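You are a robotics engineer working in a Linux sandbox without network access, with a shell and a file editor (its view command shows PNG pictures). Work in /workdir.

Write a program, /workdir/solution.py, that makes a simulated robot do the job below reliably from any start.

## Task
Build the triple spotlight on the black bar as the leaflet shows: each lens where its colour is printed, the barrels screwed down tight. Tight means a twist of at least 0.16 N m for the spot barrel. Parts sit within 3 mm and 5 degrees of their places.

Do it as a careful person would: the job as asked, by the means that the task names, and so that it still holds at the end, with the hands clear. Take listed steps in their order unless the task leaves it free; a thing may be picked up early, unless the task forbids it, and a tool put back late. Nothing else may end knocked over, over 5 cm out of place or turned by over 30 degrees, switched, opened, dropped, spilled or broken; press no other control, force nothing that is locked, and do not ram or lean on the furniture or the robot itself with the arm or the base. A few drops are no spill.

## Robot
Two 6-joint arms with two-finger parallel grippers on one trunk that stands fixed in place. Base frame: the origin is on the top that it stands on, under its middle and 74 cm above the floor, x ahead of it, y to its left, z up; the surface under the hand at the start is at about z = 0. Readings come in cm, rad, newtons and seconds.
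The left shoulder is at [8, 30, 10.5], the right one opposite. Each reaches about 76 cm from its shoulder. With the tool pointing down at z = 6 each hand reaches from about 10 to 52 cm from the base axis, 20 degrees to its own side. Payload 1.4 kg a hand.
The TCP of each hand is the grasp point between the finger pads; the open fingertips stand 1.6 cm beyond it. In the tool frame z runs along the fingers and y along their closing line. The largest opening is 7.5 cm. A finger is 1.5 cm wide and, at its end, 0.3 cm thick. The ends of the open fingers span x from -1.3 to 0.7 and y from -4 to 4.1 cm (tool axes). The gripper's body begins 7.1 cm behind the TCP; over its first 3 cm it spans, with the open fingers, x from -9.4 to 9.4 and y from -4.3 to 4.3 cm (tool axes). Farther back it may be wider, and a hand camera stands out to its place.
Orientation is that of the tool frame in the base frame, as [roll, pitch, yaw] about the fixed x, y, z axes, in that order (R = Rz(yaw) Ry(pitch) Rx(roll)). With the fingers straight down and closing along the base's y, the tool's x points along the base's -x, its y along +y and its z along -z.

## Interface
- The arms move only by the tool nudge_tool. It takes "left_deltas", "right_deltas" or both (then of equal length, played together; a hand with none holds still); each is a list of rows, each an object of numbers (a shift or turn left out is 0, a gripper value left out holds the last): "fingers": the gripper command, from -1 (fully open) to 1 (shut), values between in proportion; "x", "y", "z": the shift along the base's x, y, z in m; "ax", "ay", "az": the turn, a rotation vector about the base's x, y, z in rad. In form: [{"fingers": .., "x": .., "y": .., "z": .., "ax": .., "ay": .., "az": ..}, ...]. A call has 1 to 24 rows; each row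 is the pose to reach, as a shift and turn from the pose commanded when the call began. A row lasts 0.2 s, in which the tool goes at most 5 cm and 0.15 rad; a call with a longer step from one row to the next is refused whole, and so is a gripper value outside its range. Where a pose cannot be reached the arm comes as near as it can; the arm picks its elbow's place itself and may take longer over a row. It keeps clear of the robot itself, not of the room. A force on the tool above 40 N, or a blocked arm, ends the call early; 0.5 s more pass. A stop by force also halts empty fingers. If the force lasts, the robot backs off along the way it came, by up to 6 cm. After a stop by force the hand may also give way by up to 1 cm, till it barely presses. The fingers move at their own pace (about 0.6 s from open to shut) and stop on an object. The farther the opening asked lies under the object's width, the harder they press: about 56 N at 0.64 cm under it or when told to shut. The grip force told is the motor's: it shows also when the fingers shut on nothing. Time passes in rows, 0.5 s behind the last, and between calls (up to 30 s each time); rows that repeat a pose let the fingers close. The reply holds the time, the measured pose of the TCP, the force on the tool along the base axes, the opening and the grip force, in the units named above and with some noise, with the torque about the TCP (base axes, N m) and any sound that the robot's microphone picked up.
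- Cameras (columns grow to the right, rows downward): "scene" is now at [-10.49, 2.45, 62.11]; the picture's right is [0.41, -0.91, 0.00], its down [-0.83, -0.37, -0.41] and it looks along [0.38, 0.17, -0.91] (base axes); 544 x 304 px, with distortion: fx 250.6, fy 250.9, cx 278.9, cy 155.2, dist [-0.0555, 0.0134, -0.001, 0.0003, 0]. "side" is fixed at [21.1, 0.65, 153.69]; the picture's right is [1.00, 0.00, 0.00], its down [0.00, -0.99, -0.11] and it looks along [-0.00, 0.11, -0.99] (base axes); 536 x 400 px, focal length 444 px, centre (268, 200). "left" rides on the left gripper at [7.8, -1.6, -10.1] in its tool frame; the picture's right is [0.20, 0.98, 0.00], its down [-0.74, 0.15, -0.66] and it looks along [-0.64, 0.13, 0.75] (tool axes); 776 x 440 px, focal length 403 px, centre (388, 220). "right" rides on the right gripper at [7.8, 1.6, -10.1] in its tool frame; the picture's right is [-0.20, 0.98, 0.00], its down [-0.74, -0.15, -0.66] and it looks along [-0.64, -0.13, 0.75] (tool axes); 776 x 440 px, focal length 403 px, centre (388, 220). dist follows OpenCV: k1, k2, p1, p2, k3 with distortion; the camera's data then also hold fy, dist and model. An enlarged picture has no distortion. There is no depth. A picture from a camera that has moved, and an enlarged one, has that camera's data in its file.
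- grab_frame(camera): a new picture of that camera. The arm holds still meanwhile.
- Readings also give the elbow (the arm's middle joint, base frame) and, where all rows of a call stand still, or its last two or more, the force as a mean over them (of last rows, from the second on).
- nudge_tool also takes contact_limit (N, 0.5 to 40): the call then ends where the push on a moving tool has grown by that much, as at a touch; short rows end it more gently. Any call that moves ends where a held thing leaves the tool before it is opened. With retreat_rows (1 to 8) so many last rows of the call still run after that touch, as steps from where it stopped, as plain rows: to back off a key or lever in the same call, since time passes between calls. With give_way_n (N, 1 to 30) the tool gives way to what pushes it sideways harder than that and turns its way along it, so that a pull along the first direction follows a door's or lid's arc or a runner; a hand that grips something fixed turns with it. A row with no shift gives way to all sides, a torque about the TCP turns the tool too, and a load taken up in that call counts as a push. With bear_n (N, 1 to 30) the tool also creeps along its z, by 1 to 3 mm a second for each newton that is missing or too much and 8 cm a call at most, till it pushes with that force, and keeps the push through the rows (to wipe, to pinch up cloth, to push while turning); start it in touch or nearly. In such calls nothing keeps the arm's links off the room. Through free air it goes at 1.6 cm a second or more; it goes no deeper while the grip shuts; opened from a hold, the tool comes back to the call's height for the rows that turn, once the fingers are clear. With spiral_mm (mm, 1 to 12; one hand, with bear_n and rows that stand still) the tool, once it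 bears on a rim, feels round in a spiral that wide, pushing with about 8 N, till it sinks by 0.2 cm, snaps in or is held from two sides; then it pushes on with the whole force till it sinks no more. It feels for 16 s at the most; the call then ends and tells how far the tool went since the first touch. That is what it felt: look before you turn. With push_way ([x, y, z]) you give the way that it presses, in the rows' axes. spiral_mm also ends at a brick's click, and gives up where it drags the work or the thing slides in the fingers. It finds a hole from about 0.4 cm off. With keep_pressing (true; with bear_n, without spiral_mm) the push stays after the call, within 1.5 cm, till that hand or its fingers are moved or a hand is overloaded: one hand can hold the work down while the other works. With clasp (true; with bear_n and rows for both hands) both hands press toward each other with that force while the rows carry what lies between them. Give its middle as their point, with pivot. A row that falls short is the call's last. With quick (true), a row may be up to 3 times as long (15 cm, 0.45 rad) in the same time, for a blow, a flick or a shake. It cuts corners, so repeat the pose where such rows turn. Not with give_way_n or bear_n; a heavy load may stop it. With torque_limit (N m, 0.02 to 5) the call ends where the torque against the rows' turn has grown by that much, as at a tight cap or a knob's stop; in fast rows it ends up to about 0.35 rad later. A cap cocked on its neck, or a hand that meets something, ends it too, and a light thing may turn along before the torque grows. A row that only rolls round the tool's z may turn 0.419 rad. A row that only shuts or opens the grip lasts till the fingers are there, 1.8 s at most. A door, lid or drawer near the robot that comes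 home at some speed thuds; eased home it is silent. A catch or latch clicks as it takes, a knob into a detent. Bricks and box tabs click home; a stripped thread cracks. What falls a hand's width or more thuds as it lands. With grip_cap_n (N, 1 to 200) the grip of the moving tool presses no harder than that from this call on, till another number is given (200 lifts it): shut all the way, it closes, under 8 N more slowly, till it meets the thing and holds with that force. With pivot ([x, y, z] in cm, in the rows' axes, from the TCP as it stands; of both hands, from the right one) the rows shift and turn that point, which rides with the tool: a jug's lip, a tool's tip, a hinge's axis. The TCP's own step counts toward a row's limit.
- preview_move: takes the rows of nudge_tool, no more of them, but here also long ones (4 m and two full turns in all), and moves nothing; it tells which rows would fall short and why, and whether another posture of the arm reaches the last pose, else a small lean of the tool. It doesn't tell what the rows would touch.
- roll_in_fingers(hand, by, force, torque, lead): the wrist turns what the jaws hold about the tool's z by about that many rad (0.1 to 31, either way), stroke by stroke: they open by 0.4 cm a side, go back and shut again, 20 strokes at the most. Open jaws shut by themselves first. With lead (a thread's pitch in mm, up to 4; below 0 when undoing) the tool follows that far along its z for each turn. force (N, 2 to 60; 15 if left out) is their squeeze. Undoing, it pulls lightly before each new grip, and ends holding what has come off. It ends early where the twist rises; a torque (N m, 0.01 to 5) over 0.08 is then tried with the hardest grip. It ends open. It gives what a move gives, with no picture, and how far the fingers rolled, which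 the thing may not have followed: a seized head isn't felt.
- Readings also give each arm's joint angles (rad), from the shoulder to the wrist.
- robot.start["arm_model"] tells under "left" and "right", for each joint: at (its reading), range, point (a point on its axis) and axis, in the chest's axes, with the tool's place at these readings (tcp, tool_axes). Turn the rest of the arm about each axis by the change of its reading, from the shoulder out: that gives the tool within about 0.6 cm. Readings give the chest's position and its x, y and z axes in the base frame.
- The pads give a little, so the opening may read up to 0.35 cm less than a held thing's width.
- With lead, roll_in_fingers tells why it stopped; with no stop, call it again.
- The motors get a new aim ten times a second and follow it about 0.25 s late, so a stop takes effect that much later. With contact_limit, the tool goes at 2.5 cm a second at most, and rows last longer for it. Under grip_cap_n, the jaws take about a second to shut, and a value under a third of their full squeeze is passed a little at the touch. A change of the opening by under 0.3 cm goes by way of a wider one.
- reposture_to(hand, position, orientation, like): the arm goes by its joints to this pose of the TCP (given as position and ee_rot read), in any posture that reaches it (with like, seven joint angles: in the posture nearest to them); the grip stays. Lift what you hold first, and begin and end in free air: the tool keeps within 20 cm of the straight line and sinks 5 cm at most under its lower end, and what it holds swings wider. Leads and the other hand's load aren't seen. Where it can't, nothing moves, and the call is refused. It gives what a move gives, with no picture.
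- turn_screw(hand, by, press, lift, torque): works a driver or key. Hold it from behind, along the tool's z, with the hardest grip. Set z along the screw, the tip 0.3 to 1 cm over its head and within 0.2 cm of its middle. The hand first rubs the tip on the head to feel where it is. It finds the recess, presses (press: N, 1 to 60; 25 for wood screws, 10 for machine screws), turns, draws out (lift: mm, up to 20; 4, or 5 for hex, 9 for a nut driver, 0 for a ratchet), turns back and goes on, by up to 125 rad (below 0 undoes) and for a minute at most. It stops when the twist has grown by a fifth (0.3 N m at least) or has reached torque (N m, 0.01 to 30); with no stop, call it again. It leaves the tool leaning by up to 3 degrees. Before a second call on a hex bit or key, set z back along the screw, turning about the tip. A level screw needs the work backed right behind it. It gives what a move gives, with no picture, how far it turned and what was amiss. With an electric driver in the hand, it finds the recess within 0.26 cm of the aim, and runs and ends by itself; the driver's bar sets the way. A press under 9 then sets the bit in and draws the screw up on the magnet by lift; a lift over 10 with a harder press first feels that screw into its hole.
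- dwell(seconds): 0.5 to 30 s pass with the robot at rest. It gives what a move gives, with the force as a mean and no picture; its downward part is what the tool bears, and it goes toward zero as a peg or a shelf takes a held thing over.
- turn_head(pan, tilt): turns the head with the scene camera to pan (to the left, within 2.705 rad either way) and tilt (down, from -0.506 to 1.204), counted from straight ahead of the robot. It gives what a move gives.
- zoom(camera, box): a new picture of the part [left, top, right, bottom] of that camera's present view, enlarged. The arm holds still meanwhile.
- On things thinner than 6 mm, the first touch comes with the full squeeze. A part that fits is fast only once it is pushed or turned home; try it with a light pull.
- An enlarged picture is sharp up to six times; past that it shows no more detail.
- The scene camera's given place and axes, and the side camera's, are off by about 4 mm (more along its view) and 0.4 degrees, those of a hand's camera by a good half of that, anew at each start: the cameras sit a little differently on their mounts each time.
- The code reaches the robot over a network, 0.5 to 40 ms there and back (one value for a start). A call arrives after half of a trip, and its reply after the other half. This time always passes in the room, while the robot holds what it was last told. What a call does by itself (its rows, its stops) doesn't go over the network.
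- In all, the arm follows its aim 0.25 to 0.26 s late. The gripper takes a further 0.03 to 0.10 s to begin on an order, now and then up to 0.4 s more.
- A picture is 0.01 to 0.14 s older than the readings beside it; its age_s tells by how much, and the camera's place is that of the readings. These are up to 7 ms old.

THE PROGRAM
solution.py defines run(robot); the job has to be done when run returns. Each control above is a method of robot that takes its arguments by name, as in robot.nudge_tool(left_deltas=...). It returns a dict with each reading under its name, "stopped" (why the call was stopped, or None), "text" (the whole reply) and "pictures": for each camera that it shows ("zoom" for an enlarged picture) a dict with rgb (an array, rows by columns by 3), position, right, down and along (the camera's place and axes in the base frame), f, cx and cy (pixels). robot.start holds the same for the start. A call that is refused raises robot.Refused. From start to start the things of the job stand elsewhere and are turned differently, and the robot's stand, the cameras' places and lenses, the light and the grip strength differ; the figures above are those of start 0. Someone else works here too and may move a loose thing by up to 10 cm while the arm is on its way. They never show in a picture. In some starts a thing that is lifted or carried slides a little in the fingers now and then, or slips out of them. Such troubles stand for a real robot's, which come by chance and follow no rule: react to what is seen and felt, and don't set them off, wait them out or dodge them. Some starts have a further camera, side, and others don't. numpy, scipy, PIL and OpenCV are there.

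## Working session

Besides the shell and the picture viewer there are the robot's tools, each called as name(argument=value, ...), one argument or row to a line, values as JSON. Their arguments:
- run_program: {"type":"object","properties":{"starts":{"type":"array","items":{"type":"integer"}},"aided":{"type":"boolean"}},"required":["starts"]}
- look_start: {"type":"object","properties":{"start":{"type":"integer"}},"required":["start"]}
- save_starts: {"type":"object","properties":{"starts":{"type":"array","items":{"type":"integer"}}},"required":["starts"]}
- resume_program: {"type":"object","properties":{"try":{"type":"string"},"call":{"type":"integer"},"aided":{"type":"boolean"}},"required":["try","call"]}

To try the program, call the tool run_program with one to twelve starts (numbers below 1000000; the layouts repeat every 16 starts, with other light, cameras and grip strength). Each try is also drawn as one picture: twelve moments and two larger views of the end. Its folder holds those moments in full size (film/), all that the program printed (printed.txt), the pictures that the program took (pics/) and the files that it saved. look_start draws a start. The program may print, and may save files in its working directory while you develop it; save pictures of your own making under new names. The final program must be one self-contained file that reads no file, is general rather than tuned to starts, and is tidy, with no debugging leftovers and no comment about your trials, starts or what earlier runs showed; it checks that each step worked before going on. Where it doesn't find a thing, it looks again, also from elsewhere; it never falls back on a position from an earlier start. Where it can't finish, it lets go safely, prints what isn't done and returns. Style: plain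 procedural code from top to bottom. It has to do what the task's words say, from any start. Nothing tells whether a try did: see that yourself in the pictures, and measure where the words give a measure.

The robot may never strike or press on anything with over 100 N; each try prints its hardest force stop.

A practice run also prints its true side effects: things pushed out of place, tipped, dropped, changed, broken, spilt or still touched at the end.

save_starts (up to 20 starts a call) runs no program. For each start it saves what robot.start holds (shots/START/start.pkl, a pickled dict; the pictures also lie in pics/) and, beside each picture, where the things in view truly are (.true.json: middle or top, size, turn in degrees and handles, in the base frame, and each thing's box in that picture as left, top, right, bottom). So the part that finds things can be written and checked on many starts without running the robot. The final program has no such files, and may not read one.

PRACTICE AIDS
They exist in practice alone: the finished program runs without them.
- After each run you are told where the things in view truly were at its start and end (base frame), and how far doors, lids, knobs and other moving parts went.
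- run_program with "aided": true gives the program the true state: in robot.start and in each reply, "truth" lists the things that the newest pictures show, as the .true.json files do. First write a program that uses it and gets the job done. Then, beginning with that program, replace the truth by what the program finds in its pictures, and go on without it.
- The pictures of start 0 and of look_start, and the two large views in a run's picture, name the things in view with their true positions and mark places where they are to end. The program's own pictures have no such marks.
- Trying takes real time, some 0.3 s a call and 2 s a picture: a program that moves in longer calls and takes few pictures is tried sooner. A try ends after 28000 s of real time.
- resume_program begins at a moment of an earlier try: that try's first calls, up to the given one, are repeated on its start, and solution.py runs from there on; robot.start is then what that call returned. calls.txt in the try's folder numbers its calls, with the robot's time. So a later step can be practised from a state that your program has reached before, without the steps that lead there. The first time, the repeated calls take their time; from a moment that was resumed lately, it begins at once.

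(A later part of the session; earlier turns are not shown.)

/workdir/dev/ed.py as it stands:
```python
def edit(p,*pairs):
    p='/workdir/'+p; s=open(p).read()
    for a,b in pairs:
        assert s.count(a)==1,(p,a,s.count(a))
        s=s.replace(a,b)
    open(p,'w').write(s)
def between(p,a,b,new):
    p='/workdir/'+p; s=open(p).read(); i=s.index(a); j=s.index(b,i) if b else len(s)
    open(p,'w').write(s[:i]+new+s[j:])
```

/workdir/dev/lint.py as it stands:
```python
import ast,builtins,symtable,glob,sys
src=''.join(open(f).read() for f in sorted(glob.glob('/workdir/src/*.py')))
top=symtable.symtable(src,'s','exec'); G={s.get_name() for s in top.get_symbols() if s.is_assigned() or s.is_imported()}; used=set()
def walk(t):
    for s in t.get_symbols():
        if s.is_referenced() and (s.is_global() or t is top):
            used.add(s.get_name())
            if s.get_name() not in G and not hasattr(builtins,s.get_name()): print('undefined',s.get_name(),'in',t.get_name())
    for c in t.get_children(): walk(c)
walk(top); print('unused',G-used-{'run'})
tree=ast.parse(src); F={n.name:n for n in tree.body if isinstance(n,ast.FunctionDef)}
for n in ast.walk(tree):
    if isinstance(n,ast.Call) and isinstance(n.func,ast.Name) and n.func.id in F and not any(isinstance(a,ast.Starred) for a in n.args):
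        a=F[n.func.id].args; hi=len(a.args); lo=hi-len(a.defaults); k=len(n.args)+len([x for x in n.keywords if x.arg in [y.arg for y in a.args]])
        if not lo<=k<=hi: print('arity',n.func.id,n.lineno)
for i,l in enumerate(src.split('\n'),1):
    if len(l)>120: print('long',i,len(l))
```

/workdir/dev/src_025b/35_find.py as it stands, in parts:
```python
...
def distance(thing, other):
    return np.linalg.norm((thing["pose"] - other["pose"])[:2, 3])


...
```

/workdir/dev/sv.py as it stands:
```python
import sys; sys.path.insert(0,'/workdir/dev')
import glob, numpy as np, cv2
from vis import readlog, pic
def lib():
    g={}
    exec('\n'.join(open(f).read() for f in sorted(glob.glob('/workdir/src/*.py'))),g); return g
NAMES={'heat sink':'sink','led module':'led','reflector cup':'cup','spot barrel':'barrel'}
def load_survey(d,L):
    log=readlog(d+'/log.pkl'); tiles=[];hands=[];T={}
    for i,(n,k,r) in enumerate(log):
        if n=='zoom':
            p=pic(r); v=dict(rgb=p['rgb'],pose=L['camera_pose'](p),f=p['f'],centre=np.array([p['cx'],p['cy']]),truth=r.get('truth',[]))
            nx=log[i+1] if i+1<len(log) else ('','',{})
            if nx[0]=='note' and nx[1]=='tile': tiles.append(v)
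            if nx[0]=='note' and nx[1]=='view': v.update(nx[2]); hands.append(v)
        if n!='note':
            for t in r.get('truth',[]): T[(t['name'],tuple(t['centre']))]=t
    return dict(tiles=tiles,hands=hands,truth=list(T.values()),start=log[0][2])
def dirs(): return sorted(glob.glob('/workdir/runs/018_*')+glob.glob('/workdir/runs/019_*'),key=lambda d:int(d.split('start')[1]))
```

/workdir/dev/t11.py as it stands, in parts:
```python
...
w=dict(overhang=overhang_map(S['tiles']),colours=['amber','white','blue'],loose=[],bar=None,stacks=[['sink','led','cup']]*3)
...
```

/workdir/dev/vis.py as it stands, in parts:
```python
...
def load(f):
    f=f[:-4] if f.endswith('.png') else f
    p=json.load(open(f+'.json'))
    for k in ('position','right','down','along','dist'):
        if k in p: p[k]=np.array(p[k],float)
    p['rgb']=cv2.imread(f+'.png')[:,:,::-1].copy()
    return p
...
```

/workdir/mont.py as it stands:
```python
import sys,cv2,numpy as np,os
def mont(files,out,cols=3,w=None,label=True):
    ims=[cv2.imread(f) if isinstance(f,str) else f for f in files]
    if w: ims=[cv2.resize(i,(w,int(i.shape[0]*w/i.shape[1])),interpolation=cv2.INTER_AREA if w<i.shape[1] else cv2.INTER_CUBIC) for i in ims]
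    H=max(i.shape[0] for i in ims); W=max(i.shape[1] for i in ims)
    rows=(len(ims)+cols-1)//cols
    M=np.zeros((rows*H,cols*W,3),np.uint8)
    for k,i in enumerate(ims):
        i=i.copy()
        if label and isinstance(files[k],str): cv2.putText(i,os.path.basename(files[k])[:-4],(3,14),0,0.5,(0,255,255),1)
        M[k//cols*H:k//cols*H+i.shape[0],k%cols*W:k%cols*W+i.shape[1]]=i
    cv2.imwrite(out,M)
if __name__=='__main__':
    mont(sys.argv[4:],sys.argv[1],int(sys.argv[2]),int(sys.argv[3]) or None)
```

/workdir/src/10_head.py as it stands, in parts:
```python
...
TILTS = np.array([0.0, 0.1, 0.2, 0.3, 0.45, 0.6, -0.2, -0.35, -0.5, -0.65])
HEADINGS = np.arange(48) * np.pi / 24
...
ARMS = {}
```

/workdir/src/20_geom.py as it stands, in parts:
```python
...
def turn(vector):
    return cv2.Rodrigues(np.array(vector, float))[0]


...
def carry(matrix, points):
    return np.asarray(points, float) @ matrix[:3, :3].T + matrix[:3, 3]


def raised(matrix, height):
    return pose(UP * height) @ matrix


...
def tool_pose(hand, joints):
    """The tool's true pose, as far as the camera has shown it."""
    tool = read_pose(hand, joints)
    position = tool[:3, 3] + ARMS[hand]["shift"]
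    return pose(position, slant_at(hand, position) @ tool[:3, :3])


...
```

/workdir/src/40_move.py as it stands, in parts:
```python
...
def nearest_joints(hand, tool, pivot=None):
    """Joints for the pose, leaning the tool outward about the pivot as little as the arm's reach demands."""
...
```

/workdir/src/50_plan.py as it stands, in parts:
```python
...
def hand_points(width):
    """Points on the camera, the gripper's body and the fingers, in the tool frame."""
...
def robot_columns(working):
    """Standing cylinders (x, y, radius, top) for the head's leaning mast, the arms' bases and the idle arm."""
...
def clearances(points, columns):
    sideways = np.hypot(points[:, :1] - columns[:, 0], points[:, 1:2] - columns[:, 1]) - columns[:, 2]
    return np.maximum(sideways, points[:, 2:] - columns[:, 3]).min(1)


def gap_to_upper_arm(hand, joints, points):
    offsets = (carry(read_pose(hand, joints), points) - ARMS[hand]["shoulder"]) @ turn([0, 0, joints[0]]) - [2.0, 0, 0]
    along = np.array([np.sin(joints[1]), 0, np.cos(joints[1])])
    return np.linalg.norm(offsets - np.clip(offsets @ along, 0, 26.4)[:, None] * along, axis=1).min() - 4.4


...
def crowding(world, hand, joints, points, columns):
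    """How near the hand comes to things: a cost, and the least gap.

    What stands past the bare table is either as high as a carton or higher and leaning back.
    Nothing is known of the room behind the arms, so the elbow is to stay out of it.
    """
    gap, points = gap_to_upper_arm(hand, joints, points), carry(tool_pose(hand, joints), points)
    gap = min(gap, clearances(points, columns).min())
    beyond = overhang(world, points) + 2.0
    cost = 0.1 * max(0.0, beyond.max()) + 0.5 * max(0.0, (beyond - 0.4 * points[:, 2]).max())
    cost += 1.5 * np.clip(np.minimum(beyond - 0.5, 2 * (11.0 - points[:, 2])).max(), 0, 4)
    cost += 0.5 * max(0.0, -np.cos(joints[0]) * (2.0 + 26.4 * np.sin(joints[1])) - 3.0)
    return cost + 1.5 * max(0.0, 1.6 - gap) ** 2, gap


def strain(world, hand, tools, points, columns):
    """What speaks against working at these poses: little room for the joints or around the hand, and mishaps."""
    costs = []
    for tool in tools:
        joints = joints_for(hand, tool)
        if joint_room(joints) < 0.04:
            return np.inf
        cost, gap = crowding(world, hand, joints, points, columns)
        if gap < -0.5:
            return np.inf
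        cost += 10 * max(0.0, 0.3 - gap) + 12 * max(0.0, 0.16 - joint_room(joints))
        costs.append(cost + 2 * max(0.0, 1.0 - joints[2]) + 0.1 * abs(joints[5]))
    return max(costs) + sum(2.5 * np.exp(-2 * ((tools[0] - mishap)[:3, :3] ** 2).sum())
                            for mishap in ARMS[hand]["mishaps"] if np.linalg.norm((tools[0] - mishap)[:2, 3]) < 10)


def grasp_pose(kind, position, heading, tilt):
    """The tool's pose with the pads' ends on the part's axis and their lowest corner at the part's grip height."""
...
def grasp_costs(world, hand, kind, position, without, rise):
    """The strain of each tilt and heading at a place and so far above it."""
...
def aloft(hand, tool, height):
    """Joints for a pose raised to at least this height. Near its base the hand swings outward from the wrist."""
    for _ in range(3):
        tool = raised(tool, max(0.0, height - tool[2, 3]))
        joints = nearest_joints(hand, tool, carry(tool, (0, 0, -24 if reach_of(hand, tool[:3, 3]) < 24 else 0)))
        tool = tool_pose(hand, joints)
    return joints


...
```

```bash
cd /workdir; ls runs/025_start91/pics | sed -n '1,40p' | tr '\n' ' '; ls runs/022_start59/ | tail -12| tr '\n' ' '; ls runs/022_start59/pics | tail -40 | tr '\n' ' '; sed -n 296,314p runs/022_start59/trace.txt | cut -c1-200
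```

```text
000_left.json 000_left.png 000_right.json 000_right.png 000_scene.json 000_scene.png 000_side.json 000_side.png 002_zoom.json 002_zoom.png 003_zoom.json 003_zoom.png 005_zoom.json 005_zoom.png 006_zoom.json 006_zoom.png 009_zoom.json 009_zoom.png 011_zoom.json 011_zoom.png 022_zoom.json 022_zoom.png 023_zoom.json 023_zoom.png 024_zoom.json 024_zoom.png 026_zoom.json 026_zoom.png 027_zoom.json 027_zoom.png 028_zoom.json 028_zoom.png 030_zoom.json 030_zoom.png 031_zoom.json 031_zoom.png 032_zoom.json 032_zoom.png 034_zoom.json 034_zoom.png o0635.jpg o0664.jpg o0668.jpg o0697.jpg o0701.jpg o0730.jpg o0734.jpg pics printed.txt solution.py trace.txt views.pkl 751_zoom.json 751_zoom.png 759_zoom.json 759_zoom.png 760_zoom.json 760_zoom.png 761_zoom.json 761_zoom.png 763_zoom.json 763_zoom.png 764_zoom.json 764_zoom.png 765_zoom.json 765_zoom.png 767_zoom.json 767_zoom.png 768_zoom.json 768_zoom.png 769_zoom.json 769_zoom.png 771_zoom.json 771_zoom.png 772_zoom.json 772_zoom.png 773_zoom.json 773_zoom.png 775_zoom.json 775_zoom.png 776_zoom.json 776_zoom.png 777_zoom.json 777_zoom.png 779_scene.json 779_scene.png 780_zoom.json 780_zoom.png 783_zoom.json 783_zoom.png 784_zoom.json 784_zoom.png  561   measure [lens 0.90,bar 0.59] rel [-1.   0.6 -2.9 -0.1 -0.  -0.1] inhand [ 0. -0. -0. -0. -0.  0.] bar [0.2 0.1] bias [-1.5 -5.6  1.1 -1.6]
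 566   inspect [bar 0.46,bar 0.56,lens 0.84,bar 0.62,lens 0.82] [ -1.5   0.   -8.4  -0.2   2.  -15.3] bias [-2.2 -4.8  2.6  2.6]
 566  approach right ('lens', 'amber') at [  0.5 -19.3] seat 2 spot None cost 0.2 tilt 0 head 1.05->5.89  t=888 real=1426
 569   sight_loose False [lens 0.09,lens 0.09] change [0. 0. 0. 0. 0. 0.] bias [-2.2 -4.8  2.6  2.6]
 569   !! approach a lens is no longer where it was []
 569  withdraw 
 575  survey 
 598  survey [bar 0.65] ['blue', 'white', 'amber'] [ 220.5 -110.8    0.     0.     0.    97.7] [('barrel', 35, -28), ('barrel', 8, -45), ('barrel', 41, -48), ('lens', 1, -19)] {}
 598  approach right ('lens', 'amber') at [  0.5 -19.3] seat 2 spot None cost 0.4 tilt 0 head 1.05->1.18  t=909 real=1467
 602   sight_loose False [lens 0.05,lens 0.05] change [0. 0. 0. 0. 0. 0.] bias [0. 0. 0. 0.]
 602   !! approach a lens is no longer where it was []
 602  withdraw 
 608  survey 
 631  survey [bar 0.66] ['blue', 'white', 'amber'] [ 220.8 -110.8    0.     0.     0.    97.7] [('barrel', 35, -28), ('barrel', 8, -44), ('barrel', 41, -48), ('lens', 1, -20)] {}
 631  approach right ('lens', 'amber') at [  0.6 -19.7] seat 2 spot None cost 0.5 tilt 0 head 1.05->7.20  t=944 real=1525
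 635   sight_loose False [lens 0.07,lens 0.07] change [0. 0. 0. 0. 0. 0.] bias [0. 0. 0. 0.]
 635   !! approach a lens is no longer where it was []
 635  withdraw 
 641  survey 
```

```bash
cd /workdir; python3 - <<'EOF'
import json,glob,numpy as np,cv2
out=[]
for d in ('025_start91','022_start59'):
  for f in sorted(glob.glob('runs/%s/pics/*_zoom.json'%d)):
    J=json.load(open(f)); 
    if not out and d=='025_start91' and '002' in f: print(J)
    p=np.array(J['position']); R=np.array([J['right'],J['down'],J['along']]); q=R@(np.array([4,-24,3])-p)
    if q[2]<=0: continue
    im=cv2.imread(f[:-5]+'.png'); u=J['f']*q[0]/q[2]+J['cx']; v=J['f']*q[1]/q[2]+J['cy']
    if 60<u<im.shape[1]-60 and 50<v<im.shape[0]-50: out.append((round(J['f']/q[2],1),f,p.round().tolist(),int(u),int(v)))
for o in out[:4]+sorted(out)[-14:]: print(o)
EOF
```

```text
{'position': [-13.14, 6.35, 63.0], 'right': [0.9122, -0.4097, 0.0], 'down': [-0.347, -0.7727, -0.5315], 'along': [0.2177, 0.4848, -0.8471], 'f': 676.4, 'cx': 273.1, 'cy': 358.0, 'age_s': 0.025}
(np.float64(10.7), 'runs/025_start91/pics/024_zoom.json', [-13.0, -6.0, 63.0], 165, 84)
(np.float64(10.7), 'runs/025_start91/pics/028_zoom.json', [-10.0, -4.0, 63.0], 364, 79)
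(np.float64(10.6), 'runs/025_start91/pics/157_zoom.json', [-12.0, -6.0, 63.0], 227, 70)
(np.float64(10.9), 'runs/025_start91/pics/161_zoom.json', [-10.0, -3.0, 63.0], 422, 100)
(np.float64(10.9), 'runs/025_start91/pics/488_zoom.json', [-10.0, -3.0, 63.0], 423, 100)
(np.float64(10.9), 'runs/025_start91/pics/511_zoom.json', [-14.0, -7.0, 63.0], 117, 103)
(np.float64(10.9), 'runs/025_start91/pics/569_zoom.json', [-10.0, -3.0, 63.0], 429, 102)
(np.float64(10.9), 'runs/025_start91/pics/592_zoom.json', [-14.0, -7.0, 63.0], 130, 96)
(np.float64(12.2), 'runs/022_start59/pics/060_zoom.json', [29.0, -6.0, 20.0], 365, 353)
(np.float64(13.3), 'runs/025_start91/pics/306_zoom.json', [28.0, -10.0, 22.0], 487, 385)
(np.float64(21.8), 'runs/022_start59/pics/617_zoom.json', [-5.0, -24.0, 21.0], 271, 76)
(np.float64(22.2), 'runs/022_start59/pics/783_zoom.json', [-5.0, -25.0, 21.0], 251, 63)
(np.float64(22.4), 'runs/022_start59/pics/651_zoom.json', [-4.0, -26.0, 21.0], 270, 66)
(np.float64(22.4), 'runs/022_start59/pics/684_zoom.json', [-4.0, -25.0, 21.0], 263, 62)
(np.float64(47.2), 'runs/022_start59/pics/618_zoom.json', [-5.0, -24.0, 21.0], 151, 166)
(np.float64(48.5), 'runs/022_start59/pics/685_zoom.json', [-4.0, -25.0, 21.0], 135, 134)
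(np.float64(48.8), 'runs/022_start59/pics/784_zoom.json', [-5.0, -25.0, 21.0], 114, 138)
(np.float64(48.9), 'runs/022_start59/pics/652_zoom.json', [-4.0, -26.0, 21.0], 124, 144)
```

```bash
cd /workdir; python3 mont.py /tmp/m.png 2 700 runs/025_start91/pics/161_zoom.png runs/022_start59/pics/617_zoom.png runs/022_start59/pics/060_zoom.png runs/025_start91/pics/306_zoom.png
```

```text
(no output)
```

View /tmp/m.png

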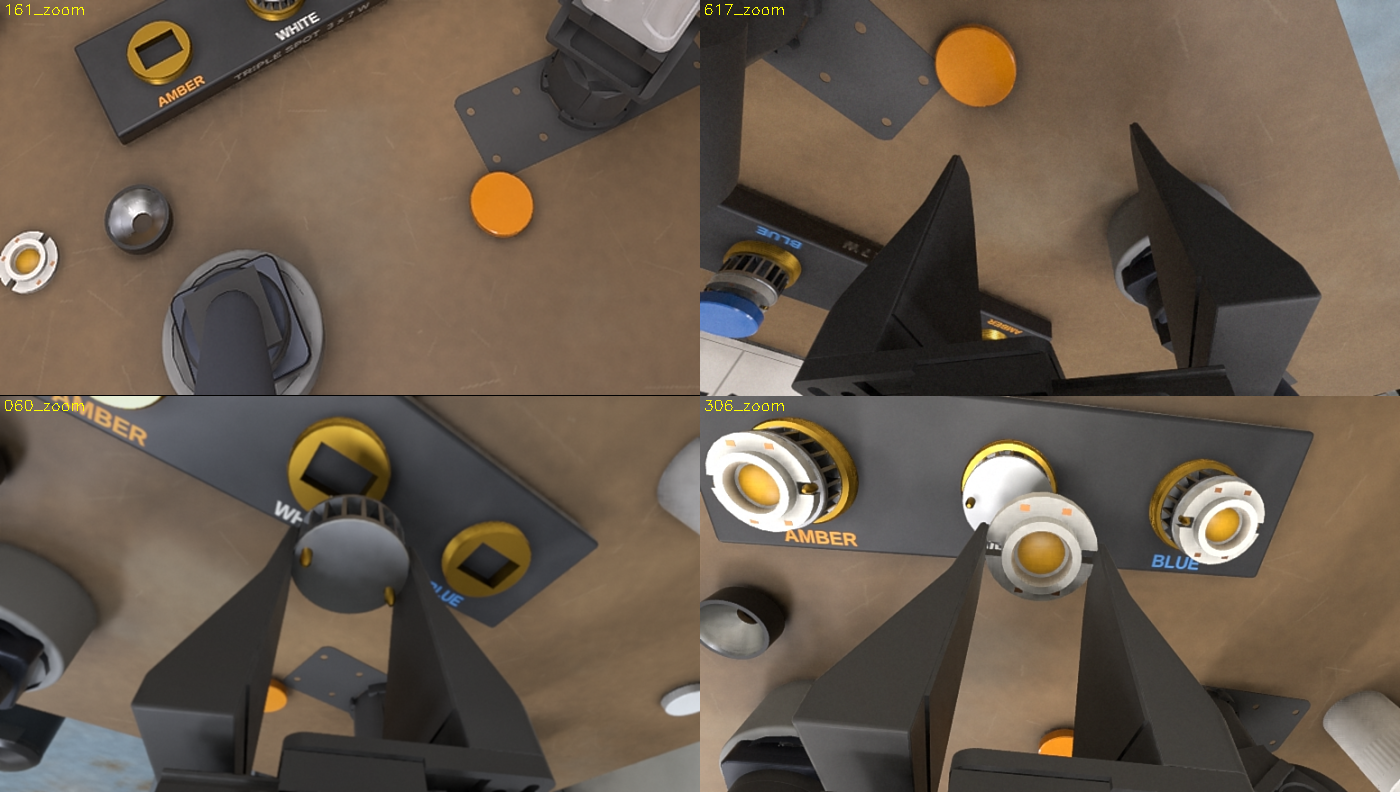

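```bash
cd /workdir; grep -l preview_move dev/* runs/*/solution.py 2>/dev/null | tr '\n' ' '; ls -lt dev | head -40; for d in dev/src_02*; do echo $d; grep -n -A8 "def robot_columns" $d/50_plan.py; done; cat /tmp/mock2.txt
```

```text
dev/x7.py runs/005_start9/solution.py runs/023_start49/solution.py runs/023_start50/solution.py runs/023_start51/solution.py runs/023_start52/solution.py runs/023_start53/solution.py runs/023_start54/solution.py total 456
-rw-r--r-- 1 agent agent  1635 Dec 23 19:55 t11.py
-rw-r--r-- 1 agent agent  5088 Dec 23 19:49 mock.py
-rw-r--r-- 1 agent agent  5084 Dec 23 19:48 trace.py
-rw-r--r-- 1 agent agent  2590 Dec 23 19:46 e3.py
-rw-r--r-- 1 agent agent  1309 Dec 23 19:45 e1.py
-rw-r--r-- 1 agent agent  1308 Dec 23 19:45 e2.py
-rw-r--r-- 1 agent agent  2930 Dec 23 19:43 replay.py
-rw-r--r-- 1 agent agent   641 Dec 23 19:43 calls.py
drwxr-xr-x 2 agent agent  4096 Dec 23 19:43 src_025b
-rw-r--r-- 1 agent agent   940 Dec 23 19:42 reach.py
-rw-r--r-- 1 agent agent  1812 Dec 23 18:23 h2.py
-rw-r--r-- 1 agent agent  1168 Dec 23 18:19 h1.py
-rw-r--r-- 1 agent agent  2128 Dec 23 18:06 bshow.py
-rw-r--r-- 1 agent agent  5126 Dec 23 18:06 bench.py
-rw-r--r-- 1 agent agent  1530 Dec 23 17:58 g2.py
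-rw-r--r-- 1 agent agent  2015 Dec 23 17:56 g1.py
drwxr-xr-x 2 agent agent  4096 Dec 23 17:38 src_025
-rw-r--r-- 1 agent agent  1178 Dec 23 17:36 s1.py
-rw-r--r-- 1 agent agent  1706 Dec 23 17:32 t10.py
drwxr-xr-x 2 agent agent  4096 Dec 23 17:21 src_024
-rw-r--r-- 1 agent agent   755 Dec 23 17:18 j4.py
-rw-r--r-- 1 agent agent  1442 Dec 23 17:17 j3.py
-rw-r--r-- 1 agent agent  1149 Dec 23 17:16 j2.py
-rw-r--r-- 1 agent agent  1045 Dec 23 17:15 j1.py
-rw-r--r-- 1 agent agent  1481 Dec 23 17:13 y1.py
-rw-r--r-- 1 agent agent  1562 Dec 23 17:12 ds.py
-rw-r--r-- 1 agent agent  1133 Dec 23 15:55 lint.py
-rw-r--r-- 1 agent agent   681 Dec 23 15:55 c12.py
-rw-r--r-- 1 agent agent  2072 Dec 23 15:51 t9.py
-rw-r--r-- 1 agent agent   324 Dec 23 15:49 ed.py
-rw-r--r-- 1 agent agent   533 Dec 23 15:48 c13.py
-rw-r--r-- 1 agent agent  1312 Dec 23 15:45 c11.py
-rw-r--r-- 1 agent agent  1384 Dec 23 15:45 c10.py
-rw-r--r-- 1 agent agent   810 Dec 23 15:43 c9.py
-rw-r--r-- 1 agent agent   802 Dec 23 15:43 c8.py
-rw-r--r-- 1 agent agent  1812 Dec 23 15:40 c7.py
-rw-r--r-- 1 agent agent  2431 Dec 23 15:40 replay2.py
-rw-r--r-- 1 agent agent   860 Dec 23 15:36 c6.py
-rw-r--r-- 1 agent agent   479 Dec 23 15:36 c5.py
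dev/src_022
24:def robot_columns(working):
25-    """Standing cylinders (x, y, radius, top) for the head's leaning mast, the idle arm and the other one's base."""
26-    columns = [(2.0, 0.0, 5.5, 1.5)] + [(1.5 - 0.25 * z, 0.0, 3.2, z + 4.0) for z in range(0, 40, 4)]
27-    return columns + [(*ARMS[hand]["shoulder"][:2], *((4.8, 8.0) if hand == working else (7.0, 45.0)))
28-                      for hand in HANDS]
29-
30-
31-def columns_of(world, hand, without=None):
32-    """The same for all that stands on the table, except for one loose thing or one stack."""
dev/src_024
24:def robot_columns(working):
25-    """Standing cylinders (x, y, radius, top) for the head's leaning mast, the arms' bases and the idle arm."""
26-    columns = [(2.0, 0.0, 5.5, 1.5)] + [(1.5 - 0.25 * z, 0.0, 3.2, z + 4.0) for z in range(0, 40, 4)]
27-    for hand in HANDS:
28-        x, y, _ = ARMS[hand]["shoulder"]
29-        columns += [(x, y, 8.2, 9.6 if hand == working else 45.0)] + [(x - 0.5, y + dy, 6.1, 6.4) for dy in (-6.2, 6.2)]
30-    return columns
31-
32-
dev/src_025
26:def robot_columns(working):
27-    """Standing cylinders (x, y, radius, top) for the head's leaning mast, the arms' bases and the idle arm."""
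28-    columns = [(2.0, 0.0, 5.5, 1.5)] + [(1.5 - 0.25 * z, 0.0, 3.2 + z / 20, z + 4.0) for z in range(0, 40, 4)]
29-    for hand in HANDS:
30-        x, y, _ = ARMS[hand]["shoulder"]
31-        columns.append((x, y, 8.2, 9.6 if hand == working else 45.0))
32-        columns += [(x - 0.5, y + side * 6.2, 6.1, 6.4) for side in (-1, 1)]
33-    return columns
34-
dev/src_025b
26:def robot_columns(working):
27-    """Standing cylinders (x, y, radius, top) for the head's leaning mast, the arms' bases and the idle arm."""
28-    columns = [(2.0, 0.0, 5.5, 1.5)] + [(1.5 - 0.25 * z, 0.0, 3.2 + z / 20, z + 4.0) for z in range(0, 40, 4)]
29-    for hand in HANDS:
30-        x, y, _ = ARMS[hand]["shoulder"]
31-        columns.append((x, y, 8.2, 9.6 if hand == working else 45.0))
32-        columns += [(x - 0.5, y + side * 6.2, 6.1, 6.4) for side in (-1, 1)]
33-    return columns
34-
27 68s rows 3648 l0.2 r0.6 l10.4 l0.1 l0.2 r0.4 r0.0 l0.1 l0.3 r0.1 r1.6 l>16.3 l0.1 r1.0 r1.1 r1.4
      arm 0.5 l sink(-4,22)t-0.35 sink_by<pick_up<next_step
      body -0.5 l sink(-4,22)t-0.35 travel<approach<approach_
      things 0.8 l led(29,24)t0 travel<approach<approach_
31 72s rows 3627 l0.1 r0.2 l1.0 l0.3 l1.0 r2.6 l0.2 l0.9 l>2.1 r0.0 r0.4 r1.0 r1.5 r0.8 r1.5 l2.1
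      things 0.8 r sink(47,30)t0 travel<park<make_way
```

```bash
cd /workdir; tail -60 runs/023_start49/solution.py | cut -c1-220; ls runs/023_start49; head -c 1500 runs/023_start49/printed.txt; cat dev/j4.py
```

```text
def run(robot):
    set_up_arms(robot)
    world = dict(loose=[], bar=None, colours=None, stacks=[[], [], []], tight=[False] * 3, setbacks=0,
                 overhang=np.full((1, 1), -10, np.float32))
    get_ready(robot, world)
    mapped = False
    for kind in PARTS:
        while world["setbacks"] < 6:
            try:
                if not mapped:
                    withdraw(robot, world)
                    survey(robot, world)
                    empty_hands(robot, world)
                    mapped = True
                fitted = sum(map(len, world["stacks"])) + sum(world["tight"])
                if next_step(robot, world, kind):
                    break
                if sum(map(len, world["stacks"])) + sum(world["tight"]) > fitted:
                    world["setbacks"] = 0
            except (Setback, robot.Refused) as setback:
                print("Looking again, as %s." % setback)
                world["setbacks"], mapped = world["setbacks"] + 1, False
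                for arm in ARMS.values():
                    arm.update(slant=np.zeros(3), rise=0.0)
    try:
        withdraw(robot, world)
        empty_hands(robot, world)
        withdraw(robot, world)
    except (Setback, robot.Refused) as setback:
        print("The hands could not be cleared, as %s." % setback)
    report(world)
def run(robot):
    import pickle, os
    set_up_arms(robot)
    world = dict(loose=[], bar=None, colours=None, stacks=[[], [], []], tight=[False] * 3, setbacks=0, overhang=np.full((1, 1), -10, np.float32))
    for hand in HANDS: glide(robot, hand, around_shoulder(hand, 0.0, 22.0), 3.0)
    for hand in HANDS: park(robot, world, hand)
    rng = np.random.default_rng(int(robot.start['left_position'][0] * 1000) + int(abs(robot.start['right_position'][1]) * 77777))
    out = []
    while len(out) < 600:
        hand = HANDS[rng.integers(2)]; side = 1 if hand == 'left' else -1
        p = np.array([rng.uniform(-6, 32), side * rng.uniform(-38, 56), rng.choice([1.6, 2.5, 5.7, 9, 14.5])])
        tool = pose(p, pointing(rng.uniform(0, 6.283), rng.choice(TILTS, p=[.55,.1,.1,.05,.02,.02,.06,.04,.03,.03])))
        j = joints_for(hand, tool)
        if joint_room(j) < 0.05: continue
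        pts = carry(tool, hand_points(6.5))
        gap = min(clearances(pts, np.array(robot_columns(hand))).min(), gap_to_upper_arm(hand, j, pts))
        if not -2.5 < gap < 8: continue
        origin = read_pose(hand, ARMS[hand]['command']); rows = []
        try: j1 = nearest_joints(hand, at_least(tool, 15))
        except Setback: continue
        mid = nearest_joints(hand, around_shoulder(hand, side * j[0], 30))
        for q in list(np.linspace(ARMS[hand]['command'], mid, 4)[1:]) + list(np.linspace(mid, j1, 5)[1:]) + [j]:
            t = read_pose(hand, q)
            v = np.r_[(t - origin)[:3, 3] / 100, turn_vector(t @ inverse(origin)), 1 - 6.5 / 3.75]
            rows.append(dict(zip(("x", "y", "z", "ax", "ay", "az", "fingers"), v.tolist())))
        try: r = robot.preview_move(**{hand + '_deltas': rows})
        except robot.Refused as e: r = dict(text='REFUSED %s' % e)
        out.append((hand, tool, j, gap, r['text'], {k: v for k, v in r.items() if k not in ('text', 'pictures')} if len(out) < 3 else None))
    pickle.dump((out, {h: ARMS[h] for h in HANDS}), open('pv.pkl', 'wb'))
calls.txt
film
film.png
pics
printed.txt
pv.pkl
solution.py
import sys; sys.path.insert(0,'/workdir/dev')
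from ds import *
from vis import readlog
L=lib(); np.set_printoptions(precision=3,suppress=True,linewidth=200,sign=' ',floatmode='fixed'); globals().update(L)
for arg in sys.argv[2:]:
  s,a,b=arg.split(':'); a=int(a); b=int(b); print('==',arg)
  log=[e for e in readlog('/workdir/runs/%s_start%s/log.pkl'%(sys.argv[1],s)) if e[0]!='note']
  class R: start=log[0][2]
  L['set_up_arms'](R)
  for i in range(a,b+1):
    n,k,r=log[i]
    if n=='nudge_tool':
        h='left' if 'left_deltas' in k else 'right'; take_readings(r); q=k[h+'_deltas'][-1]
        print(i,'%2d'%len(k[h+'_deltas']),'net cmd %5.2f %5.2f %5.2f'%(q['x']*100,q['y']*100,q['z']*100),'pos',r[h+'_position'],ARMS[h]['read'],'F',r[h+'_force'])
```

```bash
cd /workdir/dev; cat > t12.py <<'EOF'
exec(open('t11.py').read().split("pos=np.array")[0])
def aloft2(hand, tool, height, pv):
    for _ in range(3):
        tool = raised(tool, max(0.0, height - tool[2, 3]))
        joints = nearest_joints(hand, tool, carry(tool, (0, 0, pv)))
        tool = tool_pose(hand, joints)
    return joints
for h,kind,pos in (('right','lens',(0.9,-19.5)),('left','sink',(-4.1,22.2)),('left','cup',(16.6,27.6)),('right','barrel',(16.8,-20.5)),('right','barrel',(8.7,-44.8))):
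    pos=np.r_[pos,0]; w['loose']=[]; C=grasp_costs(w,h,kind,pos,None,2.5); pts=hand_points(7.5); cols=np.array(robot_columns(h))
    for n in np.argsort(C.ravel())[:2]:
        i,j=np.unravel_index(n,C.shape); print(h,kind,pos,'tilt',TILTS[i],'head %.2f cost %.1f'%(HEADINGS[j],C[i,j]))
        if C[i,j]==np.inf: continue
        T=grasp_pose(kind,pos,HEADINGS[j],TILTS[i])
        for pv in (0,-6,-10,-14,-24):
            s=''
            for z in (9,11,13,15.5,18.7)[:4+(kind=='barrel')]:
                try: q=aloft2(h,T,z,pv); s+='  z%.1f arm %4.1f body %4.1f'%(tool_pose(h,q)[2,3],gap_to_upper_arm(h,q,pts),clearances(carry(tool_pose(h,q),pts),cols).min())
                except Setback: s+='  ----------------------'
            print('   %3d'%pv,s)
EOF
python3 t12.py; cat /tmp/mock2.txt
```

```text
right lens [  0.9 -19.5   0. ] tilt -0.65 head 2.49 cost 12.7
     0   z9.0 arm  0.1 body  1.1  z11.0 arm  0.0 body  2.1  z13.0 arm  0.2 body  2.5  z15.5 arm  0.6 body  3.2
    -6   z9.0 arm  0.6 body  1.2  z11.0 arm  1.1 body  1.6  z13.0 arm  1.7 body  1.6  z15.5 arm  2.6 body  1.8
   -10   z9.0 arm  0.9 body  1.0  z11.0 arm  1.7 body  0.7  z13.0 arm  2.6 body  0.0  z15.5 arm  3.7 body -0.4
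   -14   z8.9 arm  1.2 body  0.7  z10.9 arm  2.3 body -0.4  z13.0 arm  3.5 body -1.5  z15.5 arm  4.7 body -2.5
   -24   z8.8 arm  1.9 body -0.0  z10.7 arm  3.9 body -3.1  z12.8 arm  5.5 body -4.5  z15.5 arm  7.4 body -4.5
right lens [  0.9 -19.5   0. ] tilt -0.5 head 2.49 cost 13.1
     0   z9.0 arm  0.1 body  1.2  z11.0 arm -0.0 body  1.8  z13.0 arm  0.1 body  2.2  z15.5 arm  0.5 body  3.4
    -6   z9.0 arm  0.1 body  1.2  z11.0 arm  0.6 body  1.8  z13.0 arm  1.2 body  2.3  z15.5 arm  2.2 body  2.5
   -10   z9.0 arm  0.1 body  1.2  z11.0 arm  0.9 body  1.3  z13.0 arm  1.9 body  1.2  z15.5 arm  3.1 body  0.7
   -14   z9.0 arm  0.1 body  1.2  z11.0 arm  1.3 body  0.9  z13.0 arm  2.5 body  0.1  z15.5 arm  3.9 body -0.9
   -24   z9.0 arm  0.1 body  1.2  z10.9 arm  2.2 body -0.2  z12.9 arm  3.9 body -2.4  z15.5 arm  5.9 body -4.8
left sink [-4.1 22.2  0. ] tilt -0.35 head 3.80 cost 4.4
     0   z9.0 arm  1.0 body  1.8  z11.0 arm  1.2 body  3.0  z13.0 arm  1.3 body  4.7  z15.5 arm  1.8 body  5.0
    -6   z9.0 arm  1.0 body  1.8  z11.0 arm  1.4 body  3.1  z13.0 arm  2.0 body  5.1  z15.5 arm  3.0 body  5.3
   -10   z9.0 arm  1.0 body  1.8  z11.0 arm  1.5 body  3.1  z13.0 arm  2.4 body  4.9  z15.5 arm  3.6 body  4.6
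   -14   z9.0 arm  1.0 body  1.8  z11.0 arm  1.6 body  3.2  z13.0 arm  2.8 body  4.6  z15.5 arm  4.3 body  4.2
   -24   z9.0 arm  1.0 body  1.8  z11.0 arm  1.8 body  3.3  z13.0 arm  3.7 body  4.1  z15.5 arm  5.8 body  3.8
left sink [-4.1 22.2  0. ] tilt -0.35 head 4.45 cost 4.5
     0   z9.0 arm  0.9 body  1.0  z11.0 arm  1.1 body  1.9  z13.0 arm  1.0 body  2.3  z15.5 arm  1.1 body  3.4
    -6   z9.0 arm  0.9 body  1.0  z11.0 arm  1.2 body  1.7  z13.0 arm  1.7 body  2.7  z15.5 arm  2.5 body  3.6
   -10   z9.0 arm  0.9 body  1.0  z11.0 arm  1.3 body  1.7  z13.0 arm  2.1 body  2.1  z15.5 arm  3.2 body  2.4
   -14   z9.0 arm  0.9 body  1.0  z11.0 arm  1.3 body  1.6  z13.0 arm  2.5 body  1.6  z15.5 arm  3.8 body  1.5
   -24   z9.0 arm  0.9 body  1.0  z11.0 arm  1.4 body  1.5  z13.0 arm  3.2 body  0.5  z15.5 arm  5.1 body -0.6
left cup [16.6 27.6  0. ] tilt -0.65 head 6.15 cost 2.3
     0   z9.0 arm  0.3 body  2.5  z11.0 arm  0.3 body  2.7  z13.0 arm  0.4 body  3.0  z15.5 arm  1.0 body  4.1
    -6   z9.0 arm  0.9 body  3.3  z11.0 arm  1.4 body  4.5  z13.0 arm  2.1 body  5.6  z15.5 arm  3.0 body  6.8
   -10   z9.0 arm  1.2 body  3.9  z10.9 arm  2.1 body  5.7  z13.0 arm  3.0 body  7.2  z15.5 arm  4.2 body  8.9
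   -14   z8.9 arm  1.5 body  4.4  z10.9 arm  2.7 body  6.7  z13.0 arm  3.9 body  8.8  z15.5 arm  5.2 body 10.9
   -24   z8.7 arm  2.4 body  5.8  z10.6 arm  4.4 body  9.6  z12.8 arm  6.2 body 12.2  z15.5 arm  8.0 body 13.9
left cup [16.6 27.6  0. ] tilt -0.65 head 6.02 cost 2.3
     0   z9.0 arm  0.3 body  2.7  z11.0 arm  0.2 body  2.9  z13.0 arm  0.4 body  3.2  z15.5 arm  1.0 body  4.2
    -6   z9.0 arm  0.8 body  3.5  z11.0 arm  1.4 body  4.7  z13.0 arm  2.1 body  5.8  z15.5 arm  3.0 body  6.9
   -10   z9.0 arm  1.2 body  4.1  z10.9 arm  2.1 body  5.9  z13.0 arm  3.0 body  7.4  z15.5 arm  4.2 body  9.0
   -14   z8.9 arm  1.5 body  4.6  z10.9 arm  2.7 body  6.9  z12.9 arm  3.9 body  9.0  z15.5 arm  5.3 body 11.1
   -24   z8.7 arm  2.4 body  6.0  z10.6 arm  4.4 body  9.8  z12.8 arm  6.2 body 12.2  z15.5 arm  8.2 body 13.9
right barrel [ 16.8 -20.5   0. ] tilt -0.2 head 0.00 cost 0.5
     0   z9.0 arm  2.3 body  3.3  z11.0 arm  2.6 body  3.3  z13.0 arm  2.9 body  3.4  z15.5 arm  3.0 body  3.9  z18.7 arm  3.4 body  6.5
    -6   z9.0 arm  2.3 body  3.3  z11.0 arm  2.6 body  3.3  z13.0 arm  3.0 body  3.5  z15.5 arm  3.7 body  4.7  z18.8 arm  4.8 body  6.7
   -10   z9.0 arm  2.3 body  3.3  z11.0 arm  2.6 body  3.3  z13.0 arm  3.1 body  3.7  z15.5 arm  4.1 body  5.3  z18.8 arm  5.5 body  7.4
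   -14   z9.0 arm  2.3 body  3.3  z11.0 arm  2.6 body  3.3  z13.0 arm  3.2 body  3.8  z15.5 arm  4.5 body  5.8  z18.7 arm  6.0 body  8.1
   -24   z9.0 arm  2.3 body  3.3  z11.0 arm  2.6 body  3.3  z13.0 arm  3.3 body  4.1  z15.5 arm  5.2 body  6.9  z18.7 arm  7.3 body 10.1
right barrel [ 16.8 -20.5   0. ] tilt -0.2 head 6.15 cost 0.6
     0   z9.0 arm  3.2 body  2.9  z11.0 arm  3.5 body  2.9  z13.0 arm  3.8 body  3.0  z15.5 arm  3.8 body  3.8  z18.7 arm  4.0 body  6.3
    -6   z9.0 arm  3.2 body  2.9  z11.0 arm  3.5 body  2.9  z13.0 arm  3.9 body  3.2  z15.5 arm  4.5 body  4.4  z18.8 arm  5.5 body  6.7
   -10   z9.0 arm  3.2 body  2.9  z11.0 arm  3.5 body  2.9  z13.0 arm  4.0 body  3.3  z15.5 arm  4.9 body  4.9  z18.8 arm  6.2 body  6.9
   -14   z9.0 arm  3.2 body  2.9  z11.0 arm  3.5 body  2.9  z13.0 arm  4.0 body  3.2  z15.5 arm  5.2 body  5.3  z18.8 arm  6.8 body  7.7
   -24   z9.0 arm  3.2 body  2.9  z11.0 arm  3.5 body  2.9  z13.0 arm  4.1 body  3.4  z15.5 arm  6.0 body  6.5  z18.7 arm  8.0 body  9.4
right barrel [  8.7 -44.8   0. ] tilt -0.2 head 4.84 cost 0.2
     0   z9.0 arm  2.0 body  2.4  z11.0 arm  2.3 body  3.2  z13.0 arm  2.6 body  5.1  z15.5 arm  3.0 body  6.8  z18.7 arm  3.8 body  7.4
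    -6   z9.0 arm  2.0 body  2.4  z11.0 arm  2.3 body  3.2  z13.0 arm  2.8 body  5.1  z15.5 arm  3.6 body  7.6  z18.7 arm  4.9 body  9.1
   -10   z9.0 arm  2.0 body  2.4  z11.0 arm  2.3 body  3.2  z13.0 arm  2.8 body  5.1  z15.5 arm  4.0 body  7.6  z18.7 arm  5.5 body 10.2
   -14   z9.0 arm  2.0 body  2.4  z11.0 arm  2.3 body  3.2  z13.0 arm  2.9 body  5.1  z15.5 arm  4.4 body  7.6  z18.7 arm  6.0 body 10.7
   -24   z9.0 arm  2.0 body  2.4  z11.0 arm  2.3 body  3.2  z13.0 arm  3.1 body  5.1  z15.5 arm  5.1 body  7.6  z18.8 arm  7.5 body 10.9
right barrel [  8.7 -44.8   0. ] tilt -0.2 head 4.97 cost 0.2
     0   z9.0 arm  2.0 body  2.9  z11.0 arm  2.3 body  3.2  z13.0 arm  2.5 body  5.0  z15.5 arm  2.9 body  6.7  z18.7 arm  3.7 body  7.4
    -6   z9.0 arm  2.0 body  2.9  z11.0 arm  2.3 body  3.2  z13.0 arm  2.7 body  5.0  z15.5 arm  3.6 body  7.6  z18.7 arm  4.8 body  9.0
   -10   z9.0 arm  2.0 body  2.9  z11.0 arm  2.3 body  3.2  z13.0 arm  2.8 body  5.0  z15.5 arm  3.9 body  7.6  z18.7 arm  5.4 body 10.1
   -14   z9.0 arm  2.0 body  2.9  z11.0 arm  2.3 body  3.2  z13.0 arm  2.9 body  5.1  z15.5 arm  4.3 body  7.6  z18.7 arm  6.0 body 10.7
   -24   z9.0 arm  2.0 body  2.9  z11.0 arm  2.3 body  3.2  z13.0 arm  3.1 body  5.1  z15.5 arm  5.0 body  7.6  z18.8 arm  7.4 body 11.3
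27 68s rows 3648 l0.2 r0.6 l10.4 l0.1 l0.2 r0.4 r0.0 l0.1 l0.3 r0.1 r1.6 l>16.3 l0.1 r1.0 r1.1 r1.4
      arm 0.5 l sink(-4,22)t-0.35 sink_by<pick_up<next_step
      body -0.5 l sink(-4,22)t-0.35 travel<approach<approach_
      things 0.8 l led(29,24)t0 travel<approach<approach_
31 72s rows 3627 l0.1 r0.2 l1.0 l0.3 l1.0 r2.6 l0.2 l0.9 l>2.1 r0.0 r0.4 r1.0 r1.5 r0.8 r1.5 l2.1
      things 0.8 r sink(47,30)t0 travel<park<make_way
23 63s rows 3398 l0.3 l0.5 l1.1 l0.3 l0.6 r1.7 l0.3 l0.8 l1.9 r0.3 r1.0 l2.6 r1.0 l1.4 r2.1
      things 0.8 l sink(27,34)t-0.2 travel<approach<approach_
```

```bash
cd /workdir/dev; python3 - <<'EOF'
from ed import *
edit('src/50_plan.py',
('''    """Joints for a pose raised to at least this height. Near its base the hand swings outward from the wrist."""''',
 '''    """Joints for a pose raised to at least this height. Near the arm's base, the gripper's body keeps its distance."""'''),
('carry(tool, (0, 0, -24 if reach_of','carry(tool, (0, 0, -8 if reach_of'),
('''    gap, points = gap_to_upper_arm(hand, joints, points), carry(tool_pose(hand, joints), points)
    gap = min(gap, clearances(points, columns).min())
''','''    tool, shoulder = tool_pose(hand, joints), ARMS[hand]["shoulder"]
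    elbow = shoulder + turn([0, 0, joints[0]]) @ [2.0 + 26.4 * np.sin(joints[1]), 0, 26.4 * np.cos(joints[1])]
    forearm = np.linspace(elbow, carry(tool, (-4.4, 0, -24.0)), 7)
    gap, points = gap_to_upper_arm(hand, joints, points), carry(tool, points)
    gap = min(gap, clearances(points, columns).min(), clearances(forearm, columns).min() - 4.0)
'''),
('''    cost += 0.5 * max(0.0, -np.cos(joints[0]) * (2.0 + 26.4 * np.sin(joints[1])) - 3.0)
''','''    cost += 0.5 * max(0.0, shoulder[0] - elbow[0] - 3.0)
'''))
EOF
python3 t11.py | head -22; cat /tmp/mock2.txt
```

```text
left
 0.00 
 0.10 
 0.20 
 0.30 
 0.45 
 0.60 
-0.20 
-0.35 
-0.50 
-0.65 
right
 0.00 
 0.10 
 0.20 
 0.30 
 0.45 
 0.60 
-0.20 
-0.35 
-0.50 2.49:13.1 2.62:16.7
-0.65 2.49:12.7 2.62:19.6
27 68s rows 3648 l0.2 r0.6 l10.4 l0.1 l0.2 r0.4 r0.0 l0.1 l0.3 r0.1 r1.6 l>16.3 l0.1 r1.0 r1.1 r1.4
      arm 0.5 l sink(-4,22)t-0.35 sink_by<pick_up<next_step
      body -0.5 l sink(-4,22)t-0.35 travel<approach<approach_
      things 0.8 l led(29,24)t0 travel<approach<approach_
31 72s rows 3627 l0.1 r0.2 l1.0 l0.3 l1.0 r2.6 l0.2 l0.9 l>2.1 r0.0 r0.4 r1.0 r1.5 r0.8 r1.5 l2.1
      things 0.8 r sink(47,30)t0 travel<park<make_way
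23 63s rows 3398 l0.3 l0.5 l1.1 l0.3 l0.6 r1.7 l0.3 l0.8 l1.9 r0.3 r1.0 l2.6 r1.0 l1.4 r2.1
      things 0.8 l sink(27,34)t-0.2 travel<approach<approach_
29 72s rows 3714 r0.9 l1.0 l>2.1 r0.2 r0.4 l1.6 r1.9 r0.4 l2.1 l>2.3 r0.3 r0.7 r0.8 r>7.9 r1.4 r1.8 r1.8 r2.6
      arm 0.4 r lens(14,-35)t-0.65 lift<pick_up
      things 0.8 r led(22,-13)t0.1 travel<approach<approach_
```

```bash
cd /workdir/dev; python3 - <<'EOF'
from ed import *
edit('src/50_plan.py',('if gap < -0.5:','if gap < -1.2:'))
EOF
sleep 200; cat /tmp/mock2.txt | tail -n +11; cd ..; ./build.sh; python3 dev/lint.py | head; awk 'length>120{print FILENAME": "FNR}' src/*.py; mkdir -p dev/src_026; cp src/* dev/src_026/
```

```text
      things 0.8 r led(22,-13)t0.1 travel<approach<approach_
26 59s rows 3736 l0.2 l0.4 l2.7 r0.2 l>3.0 r0.1 l>4.0 l0.1 l0.1 l0.9 r1.6 r0.2 r0.8 r1.6 r1.2 r3.1 r3.1
      things 0.8 l sink(51,30)t0 travel<approach<approach_
20 67s rows 3700 l1.4 l>2.1 r0.1 l>2.2 r0.1 r0.1 r1.0 l3.2 r0.0 r0.2 l1.9 r0.2 r1.0 r1.4 r0.7 r1.2 r1.8
      rack 5.4 r lens(13,-17)t0 travel<approach<approach_
      things 0.8 r sink(43,11)t0 travel<park<make_way
24 71s rows 3753 l0.3 r1.2 l>2.1 r0.2 l0.8 l>2.1 r0.0 r2.3 r0.0 l0.9 r1.1 r0.0 r0.1 r0.3 r0.4 r1.3 r1.3
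      things 0.8 l sink(20,19)t-0.2 travel<park<make_way
25 70s rows 3518 l0.1 r0.2 l0.2 l0.1 l0.3 l0.3 l0.7 l1.1 l>3.4 l0.0 l0.2 r1.4 r3.0 l0.3 r1.3 r2.6
      things 0.8 r sink(19,52)t0 travel<park<make_way
28 66s rows 3524 l0.1 l0.1 l>3.8 r0.1 l0.1 l0.3 l1.9 l0.1 l0.4 l1.4 r0.4 r0.8 r2.5 l0.9 r1.0 r1.6
      things 0.8 l sink(56,39)t-0.35 travel<approach<approach_
30 79s rows 3792 r1.4 l1.5 l>2.0 r0.0 r0.2 r1.0 r1.2 l1.5 l>2.0 r0.0 l>2.4 r0.0 r0.0 r0.3 r0.9 r1.4 r1.4 r1.5
      things 0.8 l sink(36,29)t0 travel<approach<approach_
17 56s rows 3426 l0.2 l0.4 l1.3 l0.1 r0.2 l0.9 r0.1 l0.1 l0.2 r0.1 r1.0 r1.4 r0.9 r1.5 r2.7
      things 0.8 l sink(50,17)t-0.2 travel<approach<approach_
1921 solution.py
unused set()
arity best_of 1522
long 1149 121
src/50_plan.py: 220
```

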